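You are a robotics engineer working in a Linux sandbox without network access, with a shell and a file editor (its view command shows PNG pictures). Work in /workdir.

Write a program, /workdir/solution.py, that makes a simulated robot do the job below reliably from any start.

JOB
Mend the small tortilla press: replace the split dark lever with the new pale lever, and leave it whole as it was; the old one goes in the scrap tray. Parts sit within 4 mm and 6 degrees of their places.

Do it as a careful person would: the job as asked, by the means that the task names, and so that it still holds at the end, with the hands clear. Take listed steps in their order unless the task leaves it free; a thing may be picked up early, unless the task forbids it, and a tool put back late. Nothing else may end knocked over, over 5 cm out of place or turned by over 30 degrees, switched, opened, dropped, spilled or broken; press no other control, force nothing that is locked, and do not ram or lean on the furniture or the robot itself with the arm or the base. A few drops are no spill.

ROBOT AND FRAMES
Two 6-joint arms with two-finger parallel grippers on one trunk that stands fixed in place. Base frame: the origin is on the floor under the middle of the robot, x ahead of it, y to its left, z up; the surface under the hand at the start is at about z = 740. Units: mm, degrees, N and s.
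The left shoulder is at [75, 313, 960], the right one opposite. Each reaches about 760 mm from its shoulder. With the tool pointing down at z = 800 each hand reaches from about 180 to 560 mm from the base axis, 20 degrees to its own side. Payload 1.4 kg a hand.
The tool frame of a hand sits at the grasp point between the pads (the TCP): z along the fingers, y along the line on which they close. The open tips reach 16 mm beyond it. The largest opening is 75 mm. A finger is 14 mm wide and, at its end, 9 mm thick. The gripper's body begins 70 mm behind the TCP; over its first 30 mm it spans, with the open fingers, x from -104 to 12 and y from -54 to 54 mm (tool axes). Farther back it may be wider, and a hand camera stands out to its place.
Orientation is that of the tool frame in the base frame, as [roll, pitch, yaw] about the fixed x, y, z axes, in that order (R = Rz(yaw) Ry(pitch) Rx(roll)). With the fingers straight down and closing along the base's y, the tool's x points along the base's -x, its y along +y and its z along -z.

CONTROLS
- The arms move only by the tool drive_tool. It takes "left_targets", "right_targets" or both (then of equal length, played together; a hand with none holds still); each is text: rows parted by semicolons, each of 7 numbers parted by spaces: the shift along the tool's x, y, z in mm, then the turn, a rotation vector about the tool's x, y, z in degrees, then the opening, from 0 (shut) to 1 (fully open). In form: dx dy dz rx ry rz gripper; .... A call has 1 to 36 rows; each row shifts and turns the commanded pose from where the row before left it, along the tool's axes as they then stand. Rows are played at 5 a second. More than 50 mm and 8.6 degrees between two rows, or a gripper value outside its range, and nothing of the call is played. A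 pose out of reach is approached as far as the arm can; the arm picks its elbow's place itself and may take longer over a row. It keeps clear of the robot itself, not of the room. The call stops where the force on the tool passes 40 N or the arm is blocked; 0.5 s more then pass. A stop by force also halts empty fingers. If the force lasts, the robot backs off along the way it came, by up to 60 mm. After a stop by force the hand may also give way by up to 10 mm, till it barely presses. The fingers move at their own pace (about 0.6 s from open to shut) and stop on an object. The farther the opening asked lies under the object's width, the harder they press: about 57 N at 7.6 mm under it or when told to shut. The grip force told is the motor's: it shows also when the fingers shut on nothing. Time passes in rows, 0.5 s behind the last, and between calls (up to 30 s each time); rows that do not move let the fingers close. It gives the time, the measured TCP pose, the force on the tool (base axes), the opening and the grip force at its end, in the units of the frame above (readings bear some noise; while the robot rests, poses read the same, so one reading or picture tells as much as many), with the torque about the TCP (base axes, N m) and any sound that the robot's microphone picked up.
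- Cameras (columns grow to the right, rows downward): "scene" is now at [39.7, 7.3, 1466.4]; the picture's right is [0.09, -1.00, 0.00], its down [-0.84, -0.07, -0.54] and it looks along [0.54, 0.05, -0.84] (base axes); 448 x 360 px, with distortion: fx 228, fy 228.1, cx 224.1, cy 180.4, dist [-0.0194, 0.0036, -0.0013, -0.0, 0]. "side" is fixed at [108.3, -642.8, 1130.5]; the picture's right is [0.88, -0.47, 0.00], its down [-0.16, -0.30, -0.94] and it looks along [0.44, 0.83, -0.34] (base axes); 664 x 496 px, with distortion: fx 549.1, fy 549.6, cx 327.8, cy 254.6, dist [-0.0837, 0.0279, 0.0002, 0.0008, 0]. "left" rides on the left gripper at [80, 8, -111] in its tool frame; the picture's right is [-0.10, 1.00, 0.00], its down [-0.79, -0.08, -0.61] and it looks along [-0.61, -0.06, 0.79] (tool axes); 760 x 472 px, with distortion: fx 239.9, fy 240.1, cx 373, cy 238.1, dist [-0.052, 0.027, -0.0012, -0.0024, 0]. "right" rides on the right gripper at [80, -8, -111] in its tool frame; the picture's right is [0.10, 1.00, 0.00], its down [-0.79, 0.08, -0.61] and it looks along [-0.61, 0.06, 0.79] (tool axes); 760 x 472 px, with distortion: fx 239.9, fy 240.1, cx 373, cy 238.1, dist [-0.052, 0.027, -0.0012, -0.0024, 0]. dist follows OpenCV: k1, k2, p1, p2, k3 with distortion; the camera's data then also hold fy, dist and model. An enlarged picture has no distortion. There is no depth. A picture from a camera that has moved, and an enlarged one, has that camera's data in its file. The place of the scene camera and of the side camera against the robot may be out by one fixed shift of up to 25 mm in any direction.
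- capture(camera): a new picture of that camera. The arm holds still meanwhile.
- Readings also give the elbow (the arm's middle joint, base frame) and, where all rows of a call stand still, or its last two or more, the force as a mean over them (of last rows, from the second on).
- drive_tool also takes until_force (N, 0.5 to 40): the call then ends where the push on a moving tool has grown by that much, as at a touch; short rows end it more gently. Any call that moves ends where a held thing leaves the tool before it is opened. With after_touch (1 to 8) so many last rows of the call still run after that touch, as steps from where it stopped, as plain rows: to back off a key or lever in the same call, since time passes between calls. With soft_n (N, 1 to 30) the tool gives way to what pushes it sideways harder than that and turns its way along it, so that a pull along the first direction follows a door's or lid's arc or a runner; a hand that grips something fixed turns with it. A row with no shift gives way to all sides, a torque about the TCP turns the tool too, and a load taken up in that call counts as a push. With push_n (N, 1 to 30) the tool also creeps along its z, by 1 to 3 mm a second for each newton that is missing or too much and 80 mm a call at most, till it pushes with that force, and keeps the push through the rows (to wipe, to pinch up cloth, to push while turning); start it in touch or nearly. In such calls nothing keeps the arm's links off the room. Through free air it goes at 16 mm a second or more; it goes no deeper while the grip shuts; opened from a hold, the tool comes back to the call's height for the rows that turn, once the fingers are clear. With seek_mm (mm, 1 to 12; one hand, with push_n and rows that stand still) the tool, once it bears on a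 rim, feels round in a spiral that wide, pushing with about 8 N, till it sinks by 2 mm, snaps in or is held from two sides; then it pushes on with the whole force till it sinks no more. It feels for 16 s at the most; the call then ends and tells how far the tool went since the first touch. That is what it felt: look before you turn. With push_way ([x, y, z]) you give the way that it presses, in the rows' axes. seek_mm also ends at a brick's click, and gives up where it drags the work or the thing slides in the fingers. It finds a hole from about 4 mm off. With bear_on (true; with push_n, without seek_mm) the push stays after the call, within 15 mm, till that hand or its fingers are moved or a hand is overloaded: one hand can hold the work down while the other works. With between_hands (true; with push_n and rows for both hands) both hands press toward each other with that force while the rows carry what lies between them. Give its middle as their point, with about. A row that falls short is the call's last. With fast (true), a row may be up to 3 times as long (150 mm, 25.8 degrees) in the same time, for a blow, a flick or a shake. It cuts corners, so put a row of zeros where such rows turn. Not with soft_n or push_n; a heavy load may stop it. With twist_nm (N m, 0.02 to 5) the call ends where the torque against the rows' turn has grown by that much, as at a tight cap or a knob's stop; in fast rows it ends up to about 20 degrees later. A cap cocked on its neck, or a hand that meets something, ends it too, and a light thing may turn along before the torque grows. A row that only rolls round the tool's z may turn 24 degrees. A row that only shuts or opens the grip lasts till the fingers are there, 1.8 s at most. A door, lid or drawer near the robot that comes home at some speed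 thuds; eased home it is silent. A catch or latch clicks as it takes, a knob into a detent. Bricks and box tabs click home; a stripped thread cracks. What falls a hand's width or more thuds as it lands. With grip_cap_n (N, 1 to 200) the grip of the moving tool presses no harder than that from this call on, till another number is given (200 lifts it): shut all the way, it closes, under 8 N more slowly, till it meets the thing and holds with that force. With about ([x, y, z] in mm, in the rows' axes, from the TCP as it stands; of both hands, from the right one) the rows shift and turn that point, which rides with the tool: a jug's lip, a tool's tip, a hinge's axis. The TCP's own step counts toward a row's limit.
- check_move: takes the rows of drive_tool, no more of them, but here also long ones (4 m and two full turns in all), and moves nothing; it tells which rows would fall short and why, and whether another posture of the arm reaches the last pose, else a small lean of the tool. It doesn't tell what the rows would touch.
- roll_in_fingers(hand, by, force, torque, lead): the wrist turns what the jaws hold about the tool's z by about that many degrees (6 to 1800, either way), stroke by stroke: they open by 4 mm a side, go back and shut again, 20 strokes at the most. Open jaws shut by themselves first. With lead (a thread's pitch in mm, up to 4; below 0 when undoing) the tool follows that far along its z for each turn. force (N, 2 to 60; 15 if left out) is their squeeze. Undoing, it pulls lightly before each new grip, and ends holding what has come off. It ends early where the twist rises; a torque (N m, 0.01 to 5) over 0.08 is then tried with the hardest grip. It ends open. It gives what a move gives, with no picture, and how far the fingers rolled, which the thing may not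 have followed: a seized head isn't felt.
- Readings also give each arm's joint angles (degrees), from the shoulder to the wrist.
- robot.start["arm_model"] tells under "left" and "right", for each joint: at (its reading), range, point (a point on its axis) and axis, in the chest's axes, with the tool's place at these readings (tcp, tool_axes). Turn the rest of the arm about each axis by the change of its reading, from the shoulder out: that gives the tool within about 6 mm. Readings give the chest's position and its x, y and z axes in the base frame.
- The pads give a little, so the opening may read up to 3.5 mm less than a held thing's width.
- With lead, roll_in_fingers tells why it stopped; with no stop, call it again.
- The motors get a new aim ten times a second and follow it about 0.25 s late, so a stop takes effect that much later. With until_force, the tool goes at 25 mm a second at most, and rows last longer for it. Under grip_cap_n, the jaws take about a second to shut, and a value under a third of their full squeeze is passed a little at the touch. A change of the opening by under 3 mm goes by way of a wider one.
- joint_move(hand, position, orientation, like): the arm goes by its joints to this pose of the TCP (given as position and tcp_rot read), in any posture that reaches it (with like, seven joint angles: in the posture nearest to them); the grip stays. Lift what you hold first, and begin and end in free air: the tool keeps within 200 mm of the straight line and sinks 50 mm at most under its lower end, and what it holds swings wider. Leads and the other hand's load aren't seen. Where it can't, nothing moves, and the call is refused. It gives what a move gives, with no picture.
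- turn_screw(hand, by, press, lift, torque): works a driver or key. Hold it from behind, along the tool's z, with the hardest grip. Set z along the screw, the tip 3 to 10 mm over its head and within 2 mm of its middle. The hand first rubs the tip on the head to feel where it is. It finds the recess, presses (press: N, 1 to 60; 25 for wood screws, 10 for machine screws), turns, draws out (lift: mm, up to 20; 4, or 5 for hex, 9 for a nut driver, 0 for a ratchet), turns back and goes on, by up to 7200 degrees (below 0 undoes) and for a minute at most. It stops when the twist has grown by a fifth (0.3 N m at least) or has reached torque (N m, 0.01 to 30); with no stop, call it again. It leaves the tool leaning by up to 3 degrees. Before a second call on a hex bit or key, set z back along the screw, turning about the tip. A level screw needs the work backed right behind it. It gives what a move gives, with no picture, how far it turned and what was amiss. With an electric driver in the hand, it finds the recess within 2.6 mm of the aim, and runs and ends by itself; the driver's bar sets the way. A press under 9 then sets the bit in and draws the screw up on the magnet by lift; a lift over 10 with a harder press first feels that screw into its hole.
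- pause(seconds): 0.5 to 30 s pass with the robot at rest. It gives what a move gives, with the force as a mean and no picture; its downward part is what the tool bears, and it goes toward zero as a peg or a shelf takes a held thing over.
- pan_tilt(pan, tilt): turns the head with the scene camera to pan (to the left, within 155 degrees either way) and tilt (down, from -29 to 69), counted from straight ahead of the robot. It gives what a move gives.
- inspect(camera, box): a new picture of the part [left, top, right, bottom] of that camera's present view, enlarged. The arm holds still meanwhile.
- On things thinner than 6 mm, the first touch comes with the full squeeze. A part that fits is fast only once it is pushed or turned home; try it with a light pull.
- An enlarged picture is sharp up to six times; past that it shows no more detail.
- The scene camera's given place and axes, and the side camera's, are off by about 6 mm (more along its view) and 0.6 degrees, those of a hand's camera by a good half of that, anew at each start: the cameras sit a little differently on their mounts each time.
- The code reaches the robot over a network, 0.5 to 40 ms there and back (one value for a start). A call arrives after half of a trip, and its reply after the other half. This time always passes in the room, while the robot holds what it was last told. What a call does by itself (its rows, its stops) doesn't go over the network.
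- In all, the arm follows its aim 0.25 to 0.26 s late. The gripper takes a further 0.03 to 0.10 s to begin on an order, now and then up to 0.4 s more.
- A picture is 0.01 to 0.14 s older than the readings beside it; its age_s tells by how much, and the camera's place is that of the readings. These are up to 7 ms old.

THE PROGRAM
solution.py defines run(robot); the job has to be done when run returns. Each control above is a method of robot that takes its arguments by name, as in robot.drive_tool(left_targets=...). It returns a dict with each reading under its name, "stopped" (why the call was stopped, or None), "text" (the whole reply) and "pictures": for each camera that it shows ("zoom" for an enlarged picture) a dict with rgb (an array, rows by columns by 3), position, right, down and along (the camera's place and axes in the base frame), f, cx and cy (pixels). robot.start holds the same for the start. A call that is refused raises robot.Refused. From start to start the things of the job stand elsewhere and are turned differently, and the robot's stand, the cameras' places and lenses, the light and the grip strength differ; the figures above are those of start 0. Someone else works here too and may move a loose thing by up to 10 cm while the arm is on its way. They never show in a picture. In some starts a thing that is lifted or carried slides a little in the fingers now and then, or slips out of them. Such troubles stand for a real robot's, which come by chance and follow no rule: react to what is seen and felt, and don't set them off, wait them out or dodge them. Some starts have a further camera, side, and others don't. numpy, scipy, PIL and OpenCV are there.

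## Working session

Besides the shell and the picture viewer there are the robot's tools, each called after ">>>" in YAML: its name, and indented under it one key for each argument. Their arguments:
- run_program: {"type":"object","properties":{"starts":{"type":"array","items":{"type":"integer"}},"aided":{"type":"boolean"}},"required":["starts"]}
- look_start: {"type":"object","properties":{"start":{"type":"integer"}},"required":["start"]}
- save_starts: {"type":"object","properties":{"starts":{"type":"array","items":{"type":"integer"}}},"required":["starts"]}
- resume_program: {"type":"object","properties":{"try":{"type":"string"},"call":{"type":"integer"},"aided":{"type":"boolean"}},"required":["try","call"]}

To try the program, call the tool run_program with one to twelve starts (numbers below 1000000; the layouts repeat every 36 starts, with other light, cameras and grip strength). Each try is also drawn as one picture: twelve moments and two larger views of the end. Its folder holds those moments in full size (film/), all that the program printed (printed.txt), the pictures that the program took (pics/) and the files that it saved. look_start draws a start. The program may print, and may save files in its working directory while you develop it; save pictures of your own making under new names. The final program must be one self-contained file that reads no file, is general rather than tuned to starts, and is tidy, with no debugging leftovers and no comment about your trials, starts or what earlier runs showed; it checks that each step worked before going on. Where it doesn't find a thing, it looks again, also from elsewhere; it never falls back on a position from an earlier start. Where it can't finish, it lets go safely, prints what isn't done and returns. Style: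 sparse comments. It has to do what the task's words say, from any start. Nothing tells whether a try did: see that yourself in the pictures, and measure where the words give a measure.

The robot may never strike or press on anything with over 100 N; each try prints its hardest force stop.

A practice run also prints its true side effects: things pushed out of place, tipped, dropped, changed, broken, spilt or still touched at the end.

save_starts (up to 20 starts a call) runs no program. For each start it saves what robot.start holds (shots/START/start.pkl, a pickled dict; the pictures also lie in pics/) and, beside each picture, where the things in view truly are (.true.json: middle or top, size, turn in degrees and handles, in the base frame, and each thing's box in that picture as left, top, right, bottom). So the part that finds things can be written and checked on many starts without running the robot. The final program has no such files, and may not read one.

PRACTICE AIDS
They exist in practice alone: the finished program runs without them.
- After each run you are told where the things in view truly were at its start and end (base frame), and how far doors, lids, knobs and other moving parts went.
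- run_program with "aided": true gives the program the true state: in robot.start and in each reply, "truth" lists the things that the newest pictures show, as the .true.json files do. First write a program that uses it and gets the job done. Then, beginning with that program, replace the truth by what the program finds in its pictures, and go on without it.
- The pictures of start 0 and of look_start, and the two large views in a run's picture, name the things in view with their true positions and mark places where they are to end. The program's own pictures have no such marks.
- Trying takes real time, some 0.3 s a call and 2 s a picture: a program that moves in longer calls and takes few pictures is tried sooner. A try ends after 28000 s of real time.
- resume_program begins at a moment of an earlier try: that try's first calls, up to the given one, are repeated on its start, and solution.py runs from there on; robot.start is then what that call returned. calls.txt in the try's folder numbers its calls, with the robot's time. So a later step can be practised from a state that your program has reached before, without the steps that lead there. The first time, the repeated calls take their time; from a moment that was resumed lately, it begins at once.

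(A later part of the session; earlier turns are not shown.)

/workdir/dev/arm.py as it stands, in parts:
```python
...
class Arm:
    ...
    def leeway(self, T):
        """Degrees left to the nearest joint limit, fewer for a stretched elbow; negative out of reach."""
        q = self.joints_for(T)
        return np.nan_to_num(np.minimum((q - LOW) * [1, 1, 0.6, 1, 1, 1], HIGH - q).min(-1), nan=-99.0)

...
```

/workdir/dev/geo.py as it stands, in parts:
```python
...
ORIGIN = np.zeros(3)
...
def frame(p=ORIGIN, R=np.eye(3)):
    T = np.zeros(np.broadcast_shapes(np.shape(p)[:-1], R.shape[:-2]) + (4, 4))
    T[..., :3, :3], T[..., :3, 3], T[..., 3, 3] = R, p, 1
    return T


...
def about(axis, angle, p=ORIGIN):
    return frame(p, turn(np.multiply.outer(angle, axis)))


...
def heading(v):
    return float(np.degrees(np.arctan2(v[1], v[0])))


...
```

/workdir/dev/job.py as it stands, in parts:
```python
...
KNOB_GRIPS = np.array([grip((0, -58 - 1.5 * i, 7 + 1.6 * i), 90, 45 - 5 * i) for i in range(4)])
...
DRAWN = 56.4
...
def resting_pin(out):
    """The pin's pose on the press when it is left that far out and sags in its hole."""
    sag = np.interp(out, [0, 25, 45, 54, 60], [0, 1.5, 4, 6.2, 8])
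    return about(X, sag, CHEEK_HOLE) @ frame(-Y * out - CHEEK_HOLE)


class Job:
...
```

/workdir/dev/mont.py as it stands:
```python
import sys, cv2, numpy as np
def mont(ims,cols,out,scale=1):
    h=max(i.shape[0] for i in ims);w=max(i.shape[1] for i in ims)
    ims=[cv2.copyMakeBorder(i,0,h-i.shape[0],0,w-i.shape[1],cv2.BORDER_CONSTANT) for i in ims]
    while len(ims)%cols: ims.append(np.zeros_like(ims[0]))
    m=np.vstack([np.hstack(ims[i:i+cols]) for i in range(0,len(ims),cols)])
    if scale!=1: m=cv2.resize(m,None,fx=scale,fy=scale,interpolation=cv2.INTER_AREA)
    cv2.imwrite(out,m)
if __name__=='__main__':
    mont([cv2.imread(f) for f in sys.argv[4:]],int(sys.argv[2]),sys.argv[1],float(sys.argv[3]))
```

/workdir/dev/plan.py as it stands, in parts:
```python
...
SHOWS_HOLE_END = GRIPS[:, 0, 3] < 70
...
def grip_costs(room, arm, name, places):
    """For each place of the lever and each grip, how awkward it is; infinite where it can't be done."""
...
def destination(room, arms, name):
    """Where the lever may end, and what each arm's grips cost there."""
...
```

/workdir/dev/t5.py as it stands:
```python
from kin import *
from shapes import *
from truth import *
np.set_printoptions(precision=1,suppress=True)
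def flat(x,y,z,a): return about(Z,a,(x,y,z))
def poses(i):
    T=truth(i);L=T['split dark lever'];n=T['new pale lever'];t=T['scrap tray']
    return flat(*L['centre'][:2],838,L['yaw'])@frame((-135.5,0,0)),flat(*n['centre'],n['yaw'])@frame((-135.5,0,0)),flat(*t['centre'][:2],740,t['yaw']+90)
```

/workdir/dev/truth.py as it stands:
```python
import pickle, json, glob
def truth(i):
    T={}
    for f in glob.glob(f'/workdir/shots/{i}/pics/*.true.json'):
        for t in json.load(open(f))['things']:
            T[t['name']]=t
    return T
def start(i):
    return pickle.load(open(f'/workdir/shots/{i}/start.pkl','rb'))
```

```bash
cd /workdir/dev; cat > t25.py <<'E'
from job import *
from t5 import poses
from truth import start
np.set_printoptions(precision=0, suppress=True, linewidth=200)
class Fake:
    def __init__(s,st): s.start=st
    def pan_tilt(s,**k): pass
for i in range(36):
    j=Job(Fake(start(i)));m=j.room;P,N,Tr=poses(i)
    m.at.update(press=P,pin=P@resting_pin(56),tray=Tr,new=N,leaflet=about(Z,0,Tr[:3,3]+[200,270,0])@about(Y,25))
    o=f'{i:2d} P{P[:2,3]} {heading(P[:,0]):4.0f} N{N[:2,3]} {heading(N[:,0]):4.0f} T{Tr[:2,3]}'
    tools = P @ frame([[ORIGIN], [-Y * DRAWN]]) @ KNOB_GRIPS
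    o+=f' knob {j.left.leeway(tools).min(0).max():.0f}/{j.right.leeway(tools).min(0).max():.0f}'
    old=np.array([grip_costs(m,a,'old',P[None]) for a in j.arms]);new=np.array([grip_costs(m,a,'new',N[None]) for a in j.arms])
    g=destination(m,j.arms,'new')[1];t=destination(m,j.arms,'old')[1]
    f=lambda c:'/'.join('%.1f'%v for v in c.min((1,2)))
    print(o,'old',f(old),'tray',f(t),'new',f(new),'seat',f(g),'62:',f(g[:,:,SHOWS_HOLE_END]))
E
python3 t25.py
```

```text
 0 P[523. 261.] -110 N[614. -64.] -178 T[ 462. -200.] knob 48/-99 old 0.9/1.8 tray 6.3/1.1 new 0.3/0.1 seat 1.8/3.8 62: 1.8/inf
 1 P[474. 224.]  -54 N[412. -82.]   -2 T[ 512. -200.] knob 54/29 old 1.0/inf tray inf/1.1 new 1.4/0.1 seat 1.8/inf 62: 1.8/inf
 2 P[405. 194.] -125 N[ 194. -143.]   -4 T[ 362. -250.] knob 27/-99 old 0.9/0.9 tray inf/1.1 new 2.0/2.0 seat 1.8/1.8 62: 1.8/1.8
 3 P[504. 294.] -111 N[322. -55.]    3 T[ 462. -150.] knob 45/-99 old 0.9/1.8 tray 2.5/1.1 new 1.2/1.2 seat 1.8/3.8 62: 1.8/inf
 4 P[457. 248.]  -93 N[ 209. -108.]    6 T[ 362. -250.] knob 31/-99 old 0.9/1.0 tray inf/1.1 new 0.1/0.1 seat 1.8/3.0 62: 1.8/inf
 5 P[472. 143.]  -64 N[ 427. -171.]   -4 T[ 562. -300.] knob 53/43 old 1.1/inf tray inf/1.1 new inf/0.1 seat 1.8/inf 62: 1.8/inf
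 6 P[492. 296.]  -93 N[399. -10.]   -2 T[ 512. -150.] knob 37/-99 old 0.9/inf tray 4.0/1.1 new 0.6/0.6 seat 1.8/inf 62: 1.8/inf
 7 P[426. 121.] -104 N[ 311. -211.]    4 T[ 412. -300.] knob 34/23 old 0.9/0.9 tray inf/1.1 new inf/2.3 seat 1.8/1.8 62: 1.8/1.8
 8 P[426. 277.]  -40 N[640. -52.]  174 T[ 527. -172.] knob 40/26 old 0.9/inf tray 4.3/1.1 new 0.3/0.1 seat 1.8/inf 62: 1.8/inf
 9 P[475. 175.]  -80 N[ 401. -148.]    4 T[ 512. -250.] knob 46/26 old 0.9/2.8 tray inf/1.1 new 4.4/0.1 seat 1.8/4.8 62: 1.8/inf
10 P[499. 273.]  -59 N[365. -54.]   -6 T[ 512. -200.] knob 53/-99 old 1.0/inf tray inf/1.1 new 0.3/0.1 seat 1.8/inf 62: 1.8/inf
11 P[375. 104.]  -56 N[ 382. -239.]    2 T[ 462. -350.] knob 26/54 old 0.9/1.8 tray inf/1.1 new inf/0.1 seat 1.8/1.9 62: 1.8/1.9
12 P[368. 174.]  -89 N[ 552. -138.] -171 T[ 412. -300.] knob 24/29 old 0.9/0.9 tray inf/1.1 new 3.4/0.1 seat 1.8/1.8 62: 1.8/1.8
13 P[500. 170.]  -72 N[ 645. -199.]  172 T[ 512. -300.] knob 56/30 old 1.2/inf tray inf/1.1 new inf/0.1 seat 1.8/inf 62: 1.8/inf
14 P[419. 131.]  -83 N[ 289. -175.]   -3 T[ 412. -300.] knob 42/41 old 0.9/0.9 tray inf/1.1 new 2.3/0.2 seat 1.8/1.8 62: 1.8/1.8
15 P[555. 282.] -112 N[363. -63.]    5 T[ 512. -200.] knob 53/-99 old 0.9/2.8 tray inf/1.1 new 0.2/0.1 seat 1.8/4.8 62: 1.8/inf
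16 P[422. 289.]  -93 N[656. -20.] -179 T[ 462. -150.] knob 23/-99 old 0.9/1.0 tray 2.5/1.1 new 0.3/0.1 seat 1.8/3.0 62: 1.8/inf
17 P[447. 261.]  -78 N[341. -57.]   -8 T[ 512. -200.] knob 32/-99 old 0.9/inf tray inf/1.1 new 0.1/0.1 seat 1.8/inf 62: 1.8/inf
18 P[456. 161.]  -50 N[ 412. -155.]    6 T[ 512. -250.] knob 37/45 old 1.0/inf tray inf/1.1 new 7.8/0.3 seat 1.8/inf 62: 1.8/inf
19 P[425. 188.]  -84 N[217.  98.]  -75 T[ 362. -300.] knob 33/25 old 0.9/0.9 tray inf/1.1 new 0.1/0.1 seat 1.8/2.6 62: 1.8/2.6
20 P[472. 269.] -147 N[263. -38.]   -9 T[ 362. -200.] knob 45/-99 old 0.9/1.0 tray 3.5/1.1 new 0.1/0.1 seat 1.8/3.0 62: 1.8/inf
21 P[411. 179.]  -42 N[ 378. -103.]    0 T[ 462. -250.] knob 24/48 old 0.9/inf tray inf/1.1 new 1.1/0.1 seat 1.8/inf 62: 1.8/inf
22 P[586. 175.] -124 N[ 405. -166.]    2 T[ 512. -250.] knob 54/-99 old 3.8/1.0 tray inf/1.1 new inf/inf seat 3.8/3.0 62: 3.8/inf
23 P[512. 332.]  -84 N[298. -43.]    0 T[ 462. -150.] knob 42/-99 old 0.9/inf tray 2.5/1.1 new 0.3/0.3 seat 1.8/inf 62: 1.8/inf
24 P[581. 300.] -101 N[639. -88.]  170 T[ 512. -200.] knob 54/-99 old inf/inf tray inf/1.1 new 0.7/0.1 seat inf/inf 62: inf/inf
25 P[459. 305.]  -60 N[335. -25.]   -7 T[ 512. -150.] knob 40/-99 old 0.9/inf tray 4.0/1.1 new 0.3/0.3 seat 1.8/inf 62: 1.8/inf
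26 P[482. 193.] -138 N[ 264. -105.]   -1 T[ 412. -200.] knob 51/-99 old 0.9/0.9 tray 4.4/1.1 new inf/inf seat 1.8/2.6 62: 1.8/2.6
27 P[504. 299.]  -83 N[299. -71.]   -1 T[ 462. -200.] knob 41/-99 old 0.9/inf tray 6.3/1.1 new 0.1/0.1 seat 1.8/inf 62: 1.8/inf
28 P[443. 179.]  -73 N[ 411. -170.]   -2 T[ 512. -300.] knob 44/35 old 0.9/3.7 tray inf/1.1 new inf/0.1 seat 1.8/5.7 62: 1.8/inf
29 P[412. 313.]  -57 N[301. -29.]    9 T[ 462. -150.] knob 32/-99 old 0.9/inf tray 2.5/1.1 new 0.1/0.1 seat 1.8/inf 62: 1.8/inf
30 P[432. 297.]  -58 N[289. -18.]   -8 T[ 462. -150.] knob 37/-99 old 0.9/inf tray 2.5/1.1 new 0.1/0.1 seat 1.8/inf 62: 1.8/inf
31 P[475. 242.]  -74 N[305. -91.]    5 T[ 462. -250.] knob 41/-99 old 0.9/inf tray inf/1.1 new 0.1/0.1 seat 1.8/inf 62: 1.8/inf
32 P[519. 222.]  -97 N[ 305. -138.]    6 T[ 462. -250.] knob 45/-99 old 0.9/1.9 tray inf/1.1 new 0.6/0.1 seat 1.8/3.9 62: 1.8/inf
33 P[348. 198.]  -62 N[ 329. -118.]   -2 T[ 412. -250.] knob 37/45 old 0.9/1.2 tray inf/1.1 new 0.7/0.1 seat 1.8/3.2 62: 1.8/3.2
34 P[424. 153.]  -87 N[ 256. -198.]    0 T[ 412. -300.] knob 36/32 old 0.9/0.9 tray inf/1.1 new 3.8/1.0 seat 1.8/1.8 62: 1.8/1.8
35 P[342. 181.]  -83 N[ 216. -120.]   -5 T[ 362. -250.] knob 24/34 old 0.9/0.9 tray inf/1.1 new 0.1/0.1 seat 1.8/1.8 62: 1.8/1.8
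```

```bash
cd /workdir/dev; python3 - <<'E'
import cv2
from mont import mont
ims=[]
for i in (7,22,24,26):
    ims.append(cv2.imread(f'../shots/{i}/pics/000_scene.png')[70:300,90:370])
mont([cv2.resize(x,None,fx=2,fy=2,interpolation=cv2.INTER_CUBIC) for x in ims],2,'/tmp/m.png')
E
```

```text
(no output)
```

View /tmp/m.png

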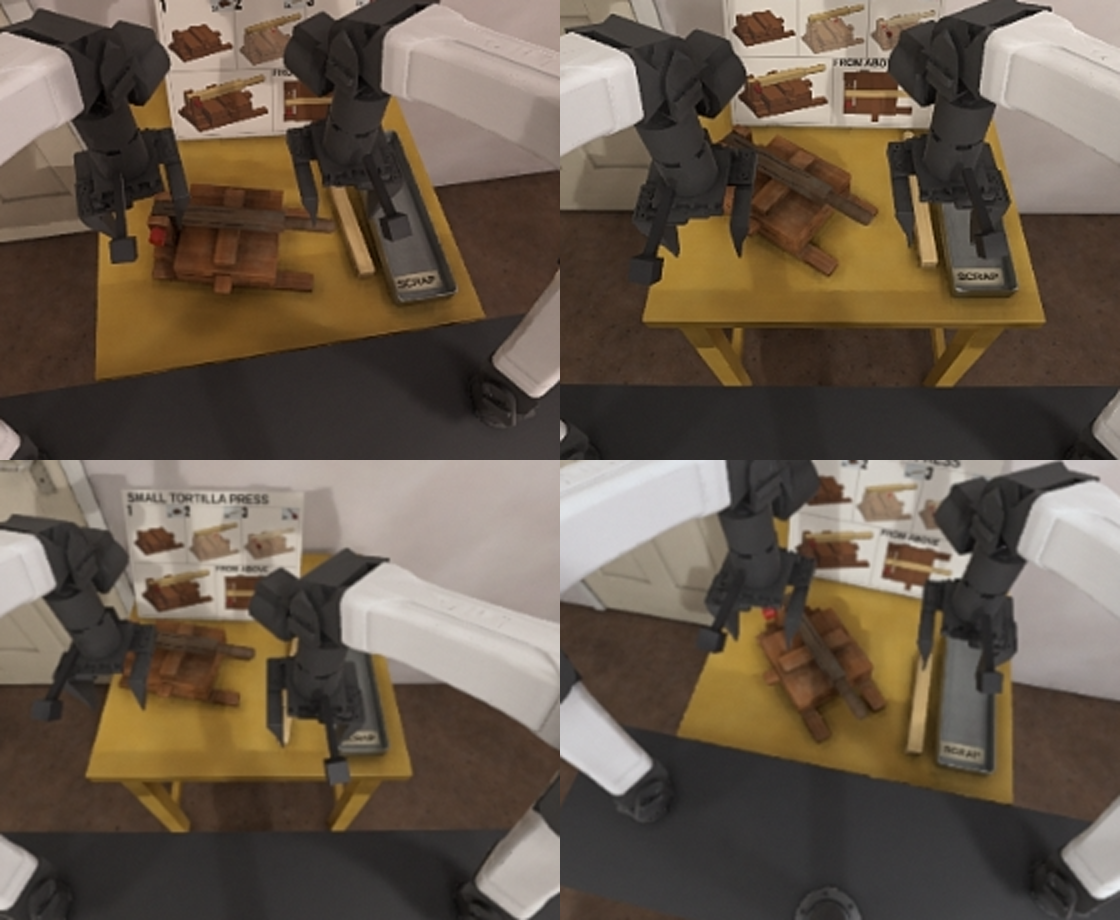

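```bash
cd /workdir/dev && wc -l *.py && cat mk.sh && cat geo.py kin.py shapes.py
```

```text
   196 arm.py
    30 arm0.py
    29 ba.py
     8 build.py
   100 dbg.py
    25 e1.py
    37 e2.py
    33 e3.py
    26 e4.py
    45 e5.py
    19 e6.py
    20 e7.py
    16 e8.py
    21 e9.py
    28 fing.py
    29 fing2.py
    55 geo.py
   404 job.py
    43 kin.py
    25 kin0.py
    47 kin1.py
     6 lg.py
    51 model0.py
    10 mont.py
   132 plan.py
   110 room.py
    18 rv.py
   119 shapes.py
     2 sides.py
     6 sm.py
    26 t1.py
    23 t10.py
    35 t11.py
    16 t12.py
    28 t13.py
    27 t14.py
     6 t15.py
    12 t16.py
     7 t17.py
    18 t18.py
     8 t19.py
    28 t2.py
    22 t20.py
    20 t21.py
     9 t22.py
     7 t23.py
    19 t24.py
    17 t25.py
    12 t3.py
    15 t4.py
     8 t5.py
    25 t6.py
    16 t7.py
     9 t8.py
    23 t9.py
     9 truth.py
    85 vis0.py
   268 vision.py
     7 vw.py
  2495 total
cd /workdir/dev; python3 build.py geo.py kin.py shapes.py vision.py arm.py room.py plan.py job.py $@ && cd .. && python3 -c "import solution"
import cv2
import numpy as np
from scipy.spatial.transform import Rotation

X, Y, Z = np.eye(3)
ORIGIN = np.zeros(3)


# ---------------------------------------------------------------- frames

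def frame(p=ORIGIN, R=np.eye(3)):
    T = np.zeros(np.broadcast_shapes(np.shape(p)[:-1], R.shape[:-2]) + (4, 4))
    T[..., :3, :3], T[..., :3, 3], T[..., 3, 3] = R, p, 1
    return T


def turn(vector):
    v = np.asarray(vector, float)
    return Rotation.from_rotvec(v.reshape(-1, 3), degrees=True).as_matrix().reshape(v.shape + (3,))


def about(axis, angle, p=ORIGIN):
    return frame(p, turn(np.multiply.outer(angle, axis)))


def turn_of(R):
    return Rotation.from_matrix(R[:3, :3]).as_rotvec(degrees=True)


def inv(T):
    return frame(-T[:3, :3].T @ T[:3, 3], T[:3, :3].T)


def apply(T, points):
    return np.asarray(points, float) @ T[:3, :3].T + T[:3, 3]


def spread(poses, points):
    return np.asarray(points, float) @ poses[..., :3, :3].swapaxes(-1, -2) + poses[..., None, :3, 3]


def unit(v):
    return v / (np.linalg.norm(v, axis=-1, keepdims=True) + 1e-12)


def norm(v):
    return float(np.linalg.norm(v))


def heading(v):
    return float(np.degrees(np.arctan2(v[1], v[0])))


def wrap(angle):
    return (angle + 180) % 360 - 180
from geo import *


# ---------------------------------------------------------------- arm geometry

BASE = {"left": np.array([60.0, 300.0, 960.0]), "right": np.array([60.0, -300.0, 960.0])}
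WRIST = np.array([-44.0, 0.0, -166.3])
UPPER, FORE, FORE_BEND, LINK5, SHOULDER_OUT = 264.0, 252.24, 13.76, 74.0, 20.0
LOW = np.array([-145.0, -88.0, 16.0, -88.0, -88.0, -118.0])
HIGH = np.array([145.0, 118.0, 175.0, 88.0, 88.0, 118.0])


def wrist_angles(swing, T):
    """Dip of the wrist link, wrist yaw and roll, in radians."""
    c, s = np.cos(swing)[..., None], np.sin(swing)[..., None]
    ahead, aside = c * T[..., 0, :3] + s * T[..., 1, :3], c * T[..., 1, :3] - s * T[..., 0, :3]
    return (np.arctan2(-T[..., 2, 2], ahead[..., 2]), np.arcsin(np.clip(aside[..., 2], -1, 1)),
            np.arctan2(aside[..., 0], aside[..., 1]))


def joints(hand, T):
    """Swing, shoulder, elbow, wrist pitch, wrist yaw and roll for tool poses; NaN out of reach."""
    w = T[..., :3, :3] @ WRIST + T[..., :3, 3] - BASE[hand]
    swing = np.arctan2(w[..., 1], w[..., 0])
    dip, yaw, roll = wrist_angles(swing, T)
    out, up = np.hypot(w[..., 0], w[..., 1]) - SHOULDER_OUT - LINK5 * np.cos(dip), w[..., 2] + LINK5 * np.sin(dip)
    cos_bend = (out * out + up * up - UPPER ** 2 - FORE ** 2) / (2 * UPPER * FORE)
    bend = np.arccos(np.where(np.abs(cos_bend) < 1.005, np.clip(cos_bend, -1, 1), np.nan))
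    shoulder = np.arctan2(out, up) - np.arctan2(FORE * np.sin(bend), UPPER + FORE * cos_bend)
    elbow = bend + np.radians(FORE_BEND)
    return wrap(np.degrees(np.stack([swing, shoulder, elbow, dip + np.pi / 2 - shoulder - elbow, yaw, roll], -1)))


def tool_at(hand, q):
    swing, shoulder, elbow, pitch, yaw, roll = np.moveaxis(q, -1, 0)
    return (about(Z, swing, BASE[hand]) @ about(Y, shoulder, X * SHOULDER_OUT)
            @ about(Y, elbow - 90 - FORE_BEND, Z * UPPER) @ about(Y, pitch + FORE_BEND, X * FORE)
            @ about(Z, yaw, X * LINK5) @ about(Y, 90) @ about(Z, roll) @ frame(-WRIST))


def grip(at, toward, pitch=0.0):
    """Tool pose with the fingers down and their webs toward a heading, then leaned to point that way."""
    return frame(at, turn(Z * toward) @ turn(-Y * pitch) @ np.diag([-1.0, 1.0, -1.0]))
from geo import *


# ---------------------------------------------------------------- shapes
# An edge sample is a row: point, tangent, the normals of its two faces, rounding radius.

def spaced(a, b, step):
    n = max(3, int((b - a) / step))
    return a + (b - a) * (np.arange(n) + 0.5) / n


class Box:
    def __init__(self, x, y, z, rounding=3.4):
        self.lo, self.hi = np.array([x, y, z], float).T
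        self.rounding = rounding

    def edges(self, step):
        lo, hi, axes, rows = self.lo + self.rounding, self.hi - self.rounding, np.eye(3), []
        for a, b, c in ((0, 1, 2), (1, 2, 0), (2, 0, 1)):
            for sb, at_b in ((-1, lo[b]), (1, hi[b])):
                for sc, at_c in ((-1, lo[c]), (1, hi[c])):
                    rows += [[*(s * axes[a] + at_b * axes[b] + at_c * axes[c]), *axes[a], *sb * axes[b],
                              *sc * axes[c], self.rounding] for s in spaced(lo[a], hi[a], step)]
        return rows

    def hides(self, eye, points):
        d, inset = points - eye + 1e-7, 0.3 * self.rounding
        t0, t1 = (self.lo + inset - eye) / d, (self.hi - inset - eye) / d
        near, far = np.minimum(t0, t1).max(1), np.maximum(t0, t1).min(1)
        return (near < far) & (near < 1) & (far > 0)

    def distance(self, points):
        return np.linalg.norm(points - np.clip(points, self.lo, self.hi), axis=-1)


class Rod:
    def __init__(self, axis, span, radius, rounding):
        self.axis, self.span, self.radius, self.rounding = axis, span, radius, rounding

    def edges(self, step):
        t, u, w = np.roll(np.eye(3), -self.axis, axis=0)
        a, b = self.span[0] + self.rounding, self.span[1] - self.rounding
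        rows = [[*s * t, *t, *n1, *n2, self.radius]
                for s in spaced(a, b, step) for n1, n2 in ((u, w), (w, -u), (-u, -w), (-w, u))]
        for angle in spaced(0, 2 * np.pi, 0.6 * step / self.radius):
            radial = np.cos(angle) * u + np.sin(angle) * w
            rows += [[*(s * t + radial * (self.radius - self.rounding)), *np.cross(t, radial), *radial, *side * t,
                      self.rounding] for s, side in ((a, -1), (b, 1))]
        return rows

    def hides(self, eye, points):
        d, across = points - eye + 1e-7, [i for i in range(3) if i != self.axis]
        a, b = (d[:, across] ** 2).sum(1), d[:, across] @ eye[across]
        root = np.sqrt(np.maximum(b * b - a * (eye[across] @ eye[across] - (self.radius - 0.3) ** 2), 0))
        t0, t1 = ((s - eye[self.axis]) / d[:, self.axis] for s in (self.span[0] + 0.5, self.span[1] - 0.5))
        near, far = np.maximum((-b - root) / a, np.minimum(t0, t1)), np.minimum((root - b) / a, np.maximum(t0, t1))
        return (near < far) & (near < 1) & (far > 0)

    def distance(self, points):
        along, off = points[..., self.axis], np.linalg.norm(np.delete(points, self.axis, -1), axis=-1)
        return np.hypot(along - np.clip(along, *self.span), np.maximum(off - self.radius, 0))


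class Body:
    def __init__(self, shapes, step, visible=None, inset=3):
        self.shapes, self.visible = shapes, visible or shapes
        parts = [np.array(s.edges(step)) for s in self.visible]
        self.edges = np.vstack(parts)
        self.owner = np.concatenate([np.full(len(p), i) for i, p in enumerate(parts)])
        lo, hi = self.edges[:, :3].min(0) - 3, self.edges[:, :3].max(0) + 3
        self.middle, self.corners = (lo + hi) / 2, np.stack(np.meshgrid(*zip(lo, hi)), -1).reshape(-1, 3)
        lengthwise = np.abs(self.edges[:, 3]) > 0.9
        some = np.vstack([rows[np.linspace(0, len(rows) - 1, 30).astype(int)]
                          for rows in (self.edges, self.edges[~lengthwise])])
        self.inside = some[:, :3] - (some[:, 6:9] + some[:, 9:12]) * inset
        self.around = np.array([[[x, y, self.middle[2]] for x in np.linspace(lo[0], hi[0], 8)] for y in (lo[1] - 20, hi[1] + 20)]
                               + [[[x, y, self.middle[2]] for y in np.linspace(lo[1] + 4, hi[1] - 4, 8)] for x in (lo[0] - 10, hi[0] + 10)])

    def hides(self, eye, points):
        return np.any([s.hides(eye, points) for s in self.shapes], axis=0)

    def distance(self, points):
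        return np.min([s.distance(points) for s in self.shapes], axis=0)

    def outline(self, eye):
        """Points, tangents and outward normals of the contours seen from eye."""
        p, t, n1, n2, r = np.split(self.edges, [3, 6, 9, 12], axis=1)
        keep = ((p - eye) * n1).sum(1) * ((p - eye) * n2).sum(1) < 0
        p, t, out, r, owner = p[keep], t[keep], (n1 + n2)[keep], r[keep], self.owner[keep]
        n = unit(np.cross(t, p - eye))
        n *= np.sign((n * out).sum(1, keepdims=True))
        p = p + r * n
        seen = ~np.any([s.hides(eye, p + 0.5 * n) & (owner != i) for i, s in enumerate(self.visible)], axis=0)
        return p[seen], t[seen], n[seen]


# Press, lever and pin share one frame when assembled: the origin is the pivot,
# x runs to the lever's handle, y is the way the pin goes in, z is up.
PIVOT_HEIGHT = 98.0
PRESS = Body([Box((-22, 262), (-82, -50), (-98, -84)), Box((-22, 262), (50, 82), (-98, -84)),
              Box((27, 197), (-85, 85), (-84, -58.5)), Box((27, 197), (-85, 85), (-56.5, -32)),
              Box((94, 130), (-74, 74), (-33, -14)), Box((98.5, 125.5), (-114.5, -80), (-50.6, -35.8)),
              Box((-20, 20), (-65, 65), (-84, -58)),
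              Box((-17, 17), (-33, -15), (-60, 17.7)), Box((-17, 17), (15, 33), (-60, 17.7))], 4)
LEVER = Body([Box((-16, 205), (-14, 14), (-14, 14), 3.1), Rod(0, (196, 287), 11.8, 5.5)], 4)
LEVER_SPINE = np.outer(np.linspace(-4, 275, 15), X)
BALANCE = 121.0
PIN = Body([Rod(1, (-57.5, -33.5), 12, 3.2), Rod(1, (-36, 40), 4.5, 2.5)], 2)
TRAY = Body([Box((-180, 180), (-52.5, 52.5), (0, 4), 1.2)]
            + [Box((-180, 180), (side - 1.5, side + 1.5), (0, 35), 1.2) for side in (-51, 51)]
            + [Box((side - 1.5, side + 1.5), (-52.5, 52.5), (0, 35), 1.2) for side in (-178.5, 178.5)], 6,
            [Box((-180, 180), (-52.5, 52.5), (31, 35), 1.5)], (7, 7, 0))  # its outer walls mirror the table
TABLE = 740.0
BODIES = {"press": PRESS, "old": LEVER, "new": LEVER, "pin": PIN, "tray": TRAY,
          "leaflet": Body([Box((0, 150), (-210, 210), (-30, 297))], 100),
          "table": Body([Box((0, 1000), (-800, 800), (0, TABLE))], 300),
          "robot": Body([Box((-200, 166), (-600, 600), (0, 854)), Box((-200, 104), (200, 400), (0, 980)),
                         Box((-200, 104), (-400, -200), (0, 980))], 300)}
ROBOT_EDGE = np.array([162.0, 0.0, 856.0])
```

```bash
cd /workdir/dev && cat arm.py room.py
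```

```text
from kin import *
from vision import *


# ---------------------------------------------------------------- arms

OPEN = 75.0
JOINT_LEVER = np.array([7.0, 7.5, 5.0, 4.2, 3.0, 1.2])  # mm at the fingers for one degree
JOINT_PACE = np.array([1.3, 1.3, 1.0, 1.0, 1.0, 0.7])
JOINT_PLAY = np.array([0.18, 0.06, 0.06, 0.03, 0.11, 0.07])
JOINT_SETS = np.unpackbits(np.arange(1, 64, dtype=np.uint8)[:, None], axis=1)[:, 2:]


class Trouble(Exception):
    pass


def gripper_balls(width):
    """Balls (x, y, z, radius) that fill the gripper, the two fingertips first."""
    finger = np.array([[0, 4, 10, 7], [-25, 8, -5, 8], [-42, 9, -24, 13], [0, 7, -14, 9], [-6, 10, -46, 15],
                       [-58, 8, -52, 15]]) + [0, width / 2, 0, 0]
    half = np.vstack([finger, [[x, 36, -88, 23] for x in (-86, -46, -6)]])
    both = np.stack([half, half * [1, -1, 1, 1]], 1).reshape(-1, 4)
    return np.vstack([both, [[45, 0, -108, 16], [84, 0, -117, 24], [-44, 0, -145, 42]]])


class Arm:
    """Poses are true ones, in the room. The wrist's bias and a shift carry the readings over to them."""

    def __init__(self, robot, hand):
        self.robot, self.hand, self.q = robot, hand, np.zeros(6)
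        self.note(robot.start)
        self.aim, self.opening = self.read, OPEN
        self.bias, self.shift = np.zeros(6), np.zeros(3)
        self.lens = robot.start["pictures"][hand]
        self.mount = inv(self.read) @ camera_pose(self.lens)
        self.drag = np.ones((2, 6))
        self.table_colour = None
        self.load, self.hold = None, None

    def note(self, reply):
        self.read = frame(reply[self.hand + "_position"],
                          Rotation.from_euler("xyz", reply[self.hand + "_tcp_rot"], degrees=True).as_matrix())
        motors = joints(self.hand, self.read)
        self.q = np.clip(self.q, motors - JOINT_PLAY, motors + JOINT_PLAY)
        self.width = reply[self.hand + "_gripper_width"]

    def pose_at(self, q):
        return frame(self.shift) @ tool_at(self.hand, q + self.bias)

    @property
    def pose(self):
        return self.pose_at(self.q)

    def learn_pose(self, T):
        dip, yaw, roll = np.degrees(wrist_angles(np.radians(self.q[0]), T))
        self.bias[3:] = wrap([dip + 90 - self.q[1] - self.q[2], yaw, roll] - self.q[3:])
        self.shift = self.shift + T[:3, 3] - self.pose[:3, 3]

    def joints_for(self, T):
        return joints(self.hand, frame(-self.shift) @ T) - self.bias

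    def leeway(self, T):
        """Degrees left to the nearest joint limit, fewer for a stretched elbow; negative out of reach."""
        q = self.joints_for(T)
        return np.nan_to_num(np.minimum((q - LOW) * [1, 1, 0.6, 1, 1, 1], HIGH - q).min(-1), nan=-99.0)

    def friction(self, q, way):
        """How far each joint's aim must lead for it to move that way."""
        reach = norm(apply(tool_at(self.hand, q), WRIST)[:2] - BASE[self.hand][:2])
        usual = np.array([[0.55, 0.0035 * reach, 0.95, 1.15, 1.05, 0.8],
                          [0.55, max(0.8, 0.0072 * reach - 0.7), 1.3, 1.35, 1.05, 0.8]]) * self.drag
        return way * np.where(way > 0, usual[0], usual[1])

    def send(self, aims, hold=0, **options):
        rows = []
        for q in aims:
            T = tool_at(self.hand, np.clip(q, LOW, HIGH))
            whole = inv(self.aim) @ T
            for left in range(int(max(norm(whole[:3, 3]) / 45, norm(turn_of(whole)) / 8)) + 1, 0, -1):
                step = inv(self.aim) @ T
                rows.append(np.round(np.r_[step[:3, 3], turn_of(step)] / left, 3))
                self.aim = self.aim @ frame(rows[-1][:3], turn(rows[-1][3:]))
        rows += [np.zeros(6)] * hold
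        for i in range(0, len(rows), 36):
            text = ";".join(" ".join(f"{v:.3f}" for v in (*row, self.opening / OPEN)) for row in rows[i:i + 36])
            reply = self.robot.drive_tool(**{self.hand + "_targets": text}, **options)
            self.note(reply)
            if reply["stopped"] or any("out of reach" in key for key in reply):
                self.aim = self.read
                raise Trouble(f"the {self.hand} arm fell short: {reply['stopped'] or 'out of reach'}")

    def lead(self, aims, way, turned, hold=1):
        """Plays joint aims, and learns the friction of the joints that moved on from where they last turned."""
        self.q = turned
        self.send(aims, hold)
        lag, usual = aims[-1] - self.q, self.friction(self.q, way)
        for j in np.flatnonzero(way * (self.q - turned) > 0.12):
            gain, side = np.clip(lag[j] / usual[j], 0.55, 1.45) ** 0.4, int(way[j] < 0)
            self.drag[side, j] = np.clip(self.drag[side, j] * gain, 0.4, 1.9)

    def follow(self, path, hold=1):
        """Runs through joint positions with each aim leading by its joint's friction."""
        if np.isnan(path).any():
            raise Trouble(f"a move is out of the {self.hand} hand's reach")
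        anchor, turned, way, aims = self.q, self.q, np.zeros(6), []
        for i, q in enumerate(path):
            ahead = path[min(i + 2, len(path) - 1)] - anchor
            moving = np.abs(ahead) * JOINT_LEVER > 0.35
            turned = np.where(moving & (ahead * way < 0), anchor, turned)
            way = np.where(moving, np.sign(ahead), way)
            anchor = np.where(moving, q, anchor)
            aims.append(q + self.friction(q, way))
        self.lead(aims, way, turned, hold)

    def glide(self, *poses, step=12.0):
        """Straight lines from pose to pose."""
        path = []
        for a, b in zip((self.pose,) + poses, poses):
            shift, spin = b[:3, 3] - a[:3, 3], turn_of(inv(a) @ b)
            n = int(max(norm(shift), 4 * norm(spin)) / step) + 1
            s = np.arange(1, n + 1)[:, None] / n
            path.extend(self.joints_for(frame(a[:3, 3] + shift * s, a[:3, :3] @ turn(spin * s))))
        self.follow(np.array(path))

    def swing(self, corners, step=4.0):
        """Straight lines in the joints from corner to corner, through free air."""
        path = []
        for a, b in zip([self.q, *corners], corners):
            n = int(np.ceil(np.abs((b - a) * JOINT_PACE).max() / step))
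            path.extend(np.linspace(a, b, n + 1)[1:])
        self.follow(np.array(path + [corners[-1]]), hold=2)

    def offset(self, T, q):
        D = inv(T) @ self.pose_at(q)
        return np.r_[D[:3, 3], 1.2 * turn_of(D)]

    def miss(self, T):
        return norm(self.offset(T, self.q))

    def correction(self, T):
        """The joint steps that best make up the way to T, sparing joints whose jerk would outweigh their help."""
        off = self.offset(T, self.q)
        J = np.column_stack([self.offset(T, q) - off for q in self.q + 0.1 * np.eye(6)]) / 0.1 * JOINT_SETS[:, None]
        steps = -np.linalg.solve(J.swapaxes(1, 2) @ J + 0.4 * np.eye(6), (off @ J)[..., None])
        left = ((J @ steps)[..., 0] + off) ** 2 + 0.12 ** 2 * (J ** 2).sum(2)
        return steps[left.sum(1).argmin(), :, 0]

    def settle(self, T, within=0.8, tries=12):
        """Creeps up on a pose close by: a joint that sticks is led a little farther each time."""
        for attempt in range(tries):
            if self.miss(T) < within * 1.12 ** attempt:
                break
            step, last = self.correction(T), joints(self.hand, self.aim)
            way = np.sign(step)
            usual = np.abs(self.friction(self.q, way))
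            aim = self.q + step + way * np.clip(way * (last - self.q) + 0.05, 0.85 * usual, usual + 0.9)
            aim = np.where(way, aim, joints(self.hand, self.read))
            self.lead([(last + aim) / 2, aim], way, self.q)
        self.relax()

    def relax(self):
        self.send([joints(self.hand, self.read)])

    def fingers(self, opening, **options):
        self.opening = opening
        self.send([], hold=3, **options)

    def balls(self):
        balls = gripper_balls(self.opening if self.load is None else self.width)
        if self.load is None:
            return balls
        return np.vstack([balls, np.c_[apply(self.hold, LEVER_SPINE), np.full(len(LEVER_SPINE), 16)]])

    def look(self, points=None, margin=12.0):
        """A picture from the hand, enlarged onto the points if some are given."""
        camera = self.pose @ self.mount
        if points is None:
            picture = self.robot.capture(camera=self.hand)["pictures"][self.hand]
        else:
            box = Lens(self.lens, camera).box(points, margin)
            picture = self.robot.inspect(camera=self.hand, box=box)["pictures"]["zoom"]
        if self.table_colour is None:
            self.table_colour = table_colour(picture)
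        view = View(picture, camera, self.table_colour)
        view.hide_gripper(self.pose, self.width)
        view.hide_behind(ROBOT_EDGE + self.shift)
        return view

    def learn_mount(self):
        box = Lens(self.lens, self.mount).box(np.vstack([FINGER_OUTLINE + Y * s * self.width / 2 for s in (-1, 1)]), 18)
        picture = self.robot.inspect(camera=self.hand, box=box)["pictures"]["zoom"]
        error, share = mount_error(View(picture, self.mount, ORIGIN), self.width)
        if share < 0.5:
            raise Trouble(f"the {self.hand} camera doesn't show its fingers")
        self.mount = frame(error) @ self.mount
from arm import *


# ---------------------------------------------------------------- the room

WORDS = {"press": "press", "tray": "scrap tray", "old": "dark lever", "new": "pale lever", "pin": "pin"}
HEIGHT = {"press": TABLE + PIVOT_HEIGHT, "tray": TABLE, "old": TABLE + 14, "new": TABLE + 14}
REGION = np.stack(np.meshgrid(np.arange(150.0, 800, 5), np.arange(-460.0, 440, 5), [TABLE], indexing="ij"), -1)[:, :, 0]


def levelled(name, T, height, eye):
    """The pose laid level at that height, with its middle on the same line of sight."""
    middle = BODIES[name].middle
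    ray = apply(T, middle) - eye
    return about(Z, heading(T[:, 0]), eye + ray * (height + middle[2] - eye[2]) / ray[2]) @ frame(-middle)


class Room:
    """Where things are, as last seen."""

    def __init__(self, robot):
        self.robot = robot
        self.at = {"robot": frame(), "table": frame()}
        robot.pan_tilt(pan=0, tilt=60)
        self.lens = self.table_colour = self.top = None

    def things(self):
        return {name: T for name, T in self.at.items() if name in WORDS}

    def clearance(self, poses, balls, without=()):
        points = spread(poses, balls[:, :3])
        gaps = [BODIES[name].distance(apply(inv(T), points)) for name, T in self.at.items() if name not in without]
        return (np.min(gaps, 0) - balls[:, 3]).min(-1)

    def inside_table(self, points):
        """How far each point is within the table's edge."""
        inward = unit(np.roll(self.top, -1, 0) - self.top)[:, ::-1] * [-1, 1]
        return ((points[..., None, :2] - self.top) * inward).sum(-1).min(-1)

    def on_press(self, name):
        return inv(self.at["press"]) @ self.at[name]

    def in_slot(self, name):
        return name in self.at and bool((np.abs(self.on_press(name)[:3, 3]) < [25, 8, 15]).all())

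    def in_tray(self, name):
        ends = apply(inv(self.at["tray"]) @ self.at[name], LEVER_SPINE[[0, -1]])
        return bool((np.abs(ends) < [178, 50, 32]).all())

    def move(self, name, T):
        if name == "press" and name in self.at:
            for rider in ["pin"] + [lever for lever in ("old", "new") if self.in_slot(lever)]:
                self.at[rider] = T @ self.on_press(rider)
        self.at[name] = T

    def look(self, points, margin):
        if self.lens is None:
            self.lens = self.robot.capture(camera="scene")["pictures"]["scene"]
        box = Lens(self.lens, camera_pose(self.lens)).box(points, margin)
        picture = self.robot.inspect(camera="scene", box=box)["pictures"]["zoom"]
        if self.table_colour is None:
            self.table_colour = table_colour(picture)
        return View(picture, camera_pose(picture), self.table_colour)

    def find_table(self, view):
        bare = cv2.morphologyEx(np.uint8(view.odds_at("table", REGION) > 0.6), cv2.MORPH_OPEN, np.ones((3, 3))) > 0
        wide = bare.sum(1) > 44
        if not wide.any():
            raise Trouble("the table isn't to be seen")
        bare[:wide.argmax()] = False
        self.top = cv2.convexHull(REGION[bare][:, :2].astype(np.float32))[:, 0].astype(float)
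        white = (view.odds_at("leaflet", REGION) > 0.7) & (self.inside_table(REGION) > 15)
        white = cv2.morphologyEx(np.uint8(white), cv2.MORPH_OPEN, np.ones((1, 25))) > 0
        foot = REGION[white.argmax(0), np.arange(white.shape[1]), :2][white.any(0)]
        if len(foot) > 30:
            dx, dy, x, y = cv2.fitLine(foot.astype(np.float32), cv2.DIST_L1, 0, 0.01, 0.01)[:, 0]
            middle = (foot[0, 1] + foot[-1, 1]) / 2
            self.at["leaflet"] = (about(Z, -np.degrees(np.arctan(dx / dy)), (x + (middle - y) * dx / dy, middle, TABLE))
                                  @ about(Y, 25))

    def hunt(self, view, name, near=None):
        """Looks for a thing anywhere on the table, or within reach of a pose."""
        middle = BODIES[name].middle
        spots = REGION[::2, ::2].reshape(-1, 3) + Z * (HEIGHT[name] + middle[2] - TABLE)
        spots = spots[self.inside_table(spots) > 0]
        if near is not None:
            spots = spots[np.linalg.norm(spots - apply(near, middle), axis=1) < 150]
        fits = []
        for T in [*search(view, name, spots, 6), *([self.at[name]] if name in self.at else [])]:
            others = {"old": T, "pin": T} if name == "press" else {n: at for n, at in self.things().items() if n == "press"}
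            T, share = locate(view, name, T, grid((24, 3), (9, 3), 0, 0, 0, (4, 2)), [15, 15, 10, 0.5, 0.5, 4], others, 1)
            fits.append((T, share, colour_match(view, name, T[None], 0.7)[0]))
        T, share, match = max(fits, key=lambda fit: fit[1] + fit[2])
        if share < 0.4 or match < 0.35:
            raise Trouble(f"the {WORDS[name]} isn't to be seen")
        return levelled(name, T, HEIGHT[name], view.pose[:3, 3])

    def survey(self):
        view = self.look(REGION[[0, 0, -1, -1], [0, -1, 0, -1]] + X * 10, 0)
        if self.top is None:
            self.find_table(view)
        view.hide([[x, y, TABLE] for x in (0, self.top[:, 0].min()) for y in (-700, 700)])
        self.move("press", self.hunt(view, "press"))
        self.at.setdefault("pin", self.at["press"])
        self.at["tray"] = self.hunt(view, "tray")
        for name in ("old", "new"):
            if view.odds_at(name, apply(self.at["press"], LEVER_SPINE + Z * 10)).mean() < 0.5:
                self.at[name] = self.hunt(view, name)
            elif not self.in_slot(name):
                self.at[name] = self.at["press"]
```

```bash
cd /workdir/dev && cat plan.py
```

```text
from room import *


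# ---------------------------------------------------------------- planning

def lever_grips():
    """Tool poses in the lever's frame, and what each costs."""
    poses, costs = [], []
    for x in (62, 80, 120, 160):
        for toward in (0, 180):
            for pitch in (0, 10, 17, 24, 30, 35, 40, 45):
                T = grip((x, 0, 8), toward, pitch)
                if LEVER.distance(apply(T, [84, 0, -117])) > 29:
                    poses.append(T)
                    costs.append(abs(x - BALANCE) / 50 + abs(pitch - 20) / 40 + max(pitch - 30, 0) / 8)
    return np.array(poses), np.array(costs)


GRIPS, GRIP_COST = lever_grips()
SHOWS_HOLE_END = GRIPS[:, 0, 3] < 70
AJAR = 54.0


def grip_costs(room, arm, name, places):
    """For each place of the lever and each grip, how awkward it is; infinite where it can't be done."""
    tools = places[:, None] @ GRIPS
    leeway = np.minimum(arm.leeway(tools), arm.leeway(frame(Z * 40) @ tools) + 4)
    gap = np.zeros(leeway.shape)
    gap[leeway > 6] = room.clearance(tools[leeway > 6], gripper_balls(AJAR), (name, "table"))
    cost = GRIP_COST + np.maximum(22 - leeway, 0) ** 2 / 60 + np.maximum(16 - gap, 0) ** 2 / 100
    return np.where((leeway > 6) & (gap > 2), cost, np.inf)


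def free_places(room, name):
    """Places on the table where the lever could be laid, and how cramped each is."""
    spots = REGION[::3, ::4].reshape(-1, 3) + Z * 14
    spots = spots[(room.inside_table(spots) > 30) & (room.clearance(frame(spots), np.zeros((1, 4)), (name, "table")) > 26)]
    places = (about(Z, np.arange(0, 360, 10.0), spots[:, None]) @ frame(-X * BALANCE)).reshape(-1, 4, 4)
    support = room.inside_table(spread(places, LEVER_SPINE[[2, 10]])).min(1)
    places, support = places[support > 16], support[support > 16]
    column = np.vstack([np.c_[LEVER_SPINE + Z * up, np.full(len(LEVER_SPINE), 14)] for up in (0, 42, 84)])
    gap = room.clearance(places, column, (name, "table"))
    cramped = np.maximum(45 - gap, 0) ** 2 / 250 + np.maximum(45 - support, 0) ** 2 / 300
    return places[gap > 12], cramped[gap > 12]


def at_slot(x, y, z, yaw=0.0):
    """The lever's pose on the press, by the middle of its square end."""
    return about(Z, yaw, (x, y, z)) @ frame(X * 16)


def slot_mouth(side):
    return at_slot(29, -4 * side, 3, 16 * side)


def destination(room, arms, name):
    """Where the lever may end, and what each arm's grips cost there."""
    if name == "old":
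        goals = room.at["tray"] @ about(Z, [0, 180], Z * 18) @ frame(-LEVER.middle)
        return goals, np.array([grip_costs(room, arm, name, goals) for arm in arms])
    poses = room.at["press"] @ np.array([frame(), slot_mouth(-1), slot_mouth(1)])
    costs = np.array([grip_costs(room, arm, name, poses) for arm in arms])
    return poses[:1], np.maximum(costs[:, :1], costs[:, 1:].min(1, keepdims=True)) + 2 * ~SHOWS_HOLE_END


def plan_move(room, arms, name):
    """The arm, grip and place for the lever's next move: to a goal, or to where a new grip can take it there."""
    take = np.array([grip_costs(room, arm, name, room.at[name][None]) for arm in arms])
    goals, give = destination(room, arms, name)
    cost, places = take + give, goals
    if cost.min() > 5:
        stops, cramped = free_places(room, name)
        there = np.array([grip_costs(room, arm, name, stops) for arm in arms])
        onward = (there + give.min(1, keepdims=True)).min((0, 2))
        way = np.linalg.norm(spread(stops, LEVER_SPINE) - apply(room.at[name], LEVER_SPINE), axis=2).mean(1)
        cost = np.concatenate([cost, take + there + (onward + cramped + way / 300 + 2)[:, None]], 1)
        places = np.concatenate([goals, stops])
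    if not np.isfinite(cost.min()):
        raise Trouble(f"no way found to move the {WORDS[name]}")
    a, p, g = np.unravel_index(cost.argmin(), cost.shape)
    return arms[a], GRIPS[g], places[p], p < len(goals)


def inward(arm, T):
    return unit((BASE[arm.hand] - T[:3, 3]) * [1, 1, 0])


def vantage(room, arm, T, back, up):
    """The reachable, clear pose nearest to T drawn back toward its camera's side and raised."""
    changes = grid((60, 20), (60, 20), (45, 15), 0, 0, 0)[:, :3]
    changes = changes[(changes[:, 1] >= 0) & (changes[:, 2] >= -0.35 * up)]
    poses = frame((changes + [back, 0, up]) @ [unit(T[:3, 0] * [1, 1, 0]), inward(arm, T), Z]) @ T
    cost = (np.linalg.norm(changes * [1, 1.5, 1], axis=1) + 30 * np.maximum(6 - arm.leeway(poses), 0)
            + 20 * np.maximum(12 - room.clearance(poses, arm.balls()), 0))
    return poses[cost.argmin()]


def viewpoint(room, arm, T, marks):
    """A reachable, clear pose above T from which the hand's camera looks steeply down on one of the marks."""
    changes = grid((160, 40), (80, 40), (35, 35), 0, (15, 15), (60, 30))
    way = unit(T[:3, 0] * [1, 1, 0])
    places = T[:3, 3] + (changes[:, :3] + Z * 90) @ [way, np.cross(Z, way), Z]
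    poses = about(Z, changes[:, 5], places) @ frame(ORIGIN, T[:3, :3]) @ about(Y, changes[:, 4])
    cameras = poses @ arm.mount
    rays = marks - cameras[:, None, :3, 3]
    right, down = np.moveaxis(unit(rays @ cameras[:, :3, :3])[..., :2], -1, 0)
    ledge = ROBOT_EDGE + arm.shift - cameras[:, None, :3, 3]
    seen = ((np.abs(right) < 0.72) & (down > -0.55) & (down < np.where(np.abs(right) > 0.5, 0.1, -0.12))
            & ((ledge[..., 0] < -10) | (ledge[..., 0] * rays[..., 2] > ledge[..., 2] * (rays[..., 0] - 15))))
    blur = np.where(seen, (rays ** 2).sum(2) / np.maximum(-rays[..., 2], 1), 1200).min(1)
    cost = (0.25 * blur + 0.5 * np.linalg.norm(places - T[:3, 3], axis=1) + 0.7 * np.abs(changes[:, 3:]).sum(1)
            + 40 * np.maximum(8 - arm.leeway(poses), 0) + 30 * np.maximum(18 - room.clearance(poses, arm.balls()), 0))
    return poses[cost.argmin()]


def route(room, arm, goal):
    """Joint positions to pass so that the gripper and its load keep clear of things."""
    def detours(T):
        q = arm.joints_for(frame([up * Z + back * inward(arm, T) for up in (0, 30, 70, 120) for back in (0, 50, 120)]) @ T)
        return q[((q > LOW + 1) & (q < HIGH - 1)).all(1)]

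    end = arm.joints_for(goal)
    if np.isnan(end).any():
        raise Trouble(f"a place is out of the {arm.hand} hand's reach")
    ways = np.array([[arm.q, a, b, end] for a in [arm.q, *detours(arm.pose)] for b in [end, *detours(goal)]])
    samples = np.concatenate([np.linspace(ways[:, i], ways[:, i + 1], n, axis=1) for i, n in enumerate((6, 22, 6))], 1)
    gaps = room.clearance(arm.pose_at(samples), arm.balls())
    steps = np.abs(np.diff(samples, axis=1) * JOINT_PACE).max(2)
    best = (steps * (1 + np.maximum(28 - gaps[:, 1:], 0) ** 2 / 40 + 100 * (gaps[:, 1:] < 2))).sum(1).argmin()
    if gaps[best].min() < min(2, gaps[best, 0] - 1, gaps[best, -1] - 1):
        raise Trouble(f"no clear way for the {arm.hand} hand")
    return ways[best, 1:]
```

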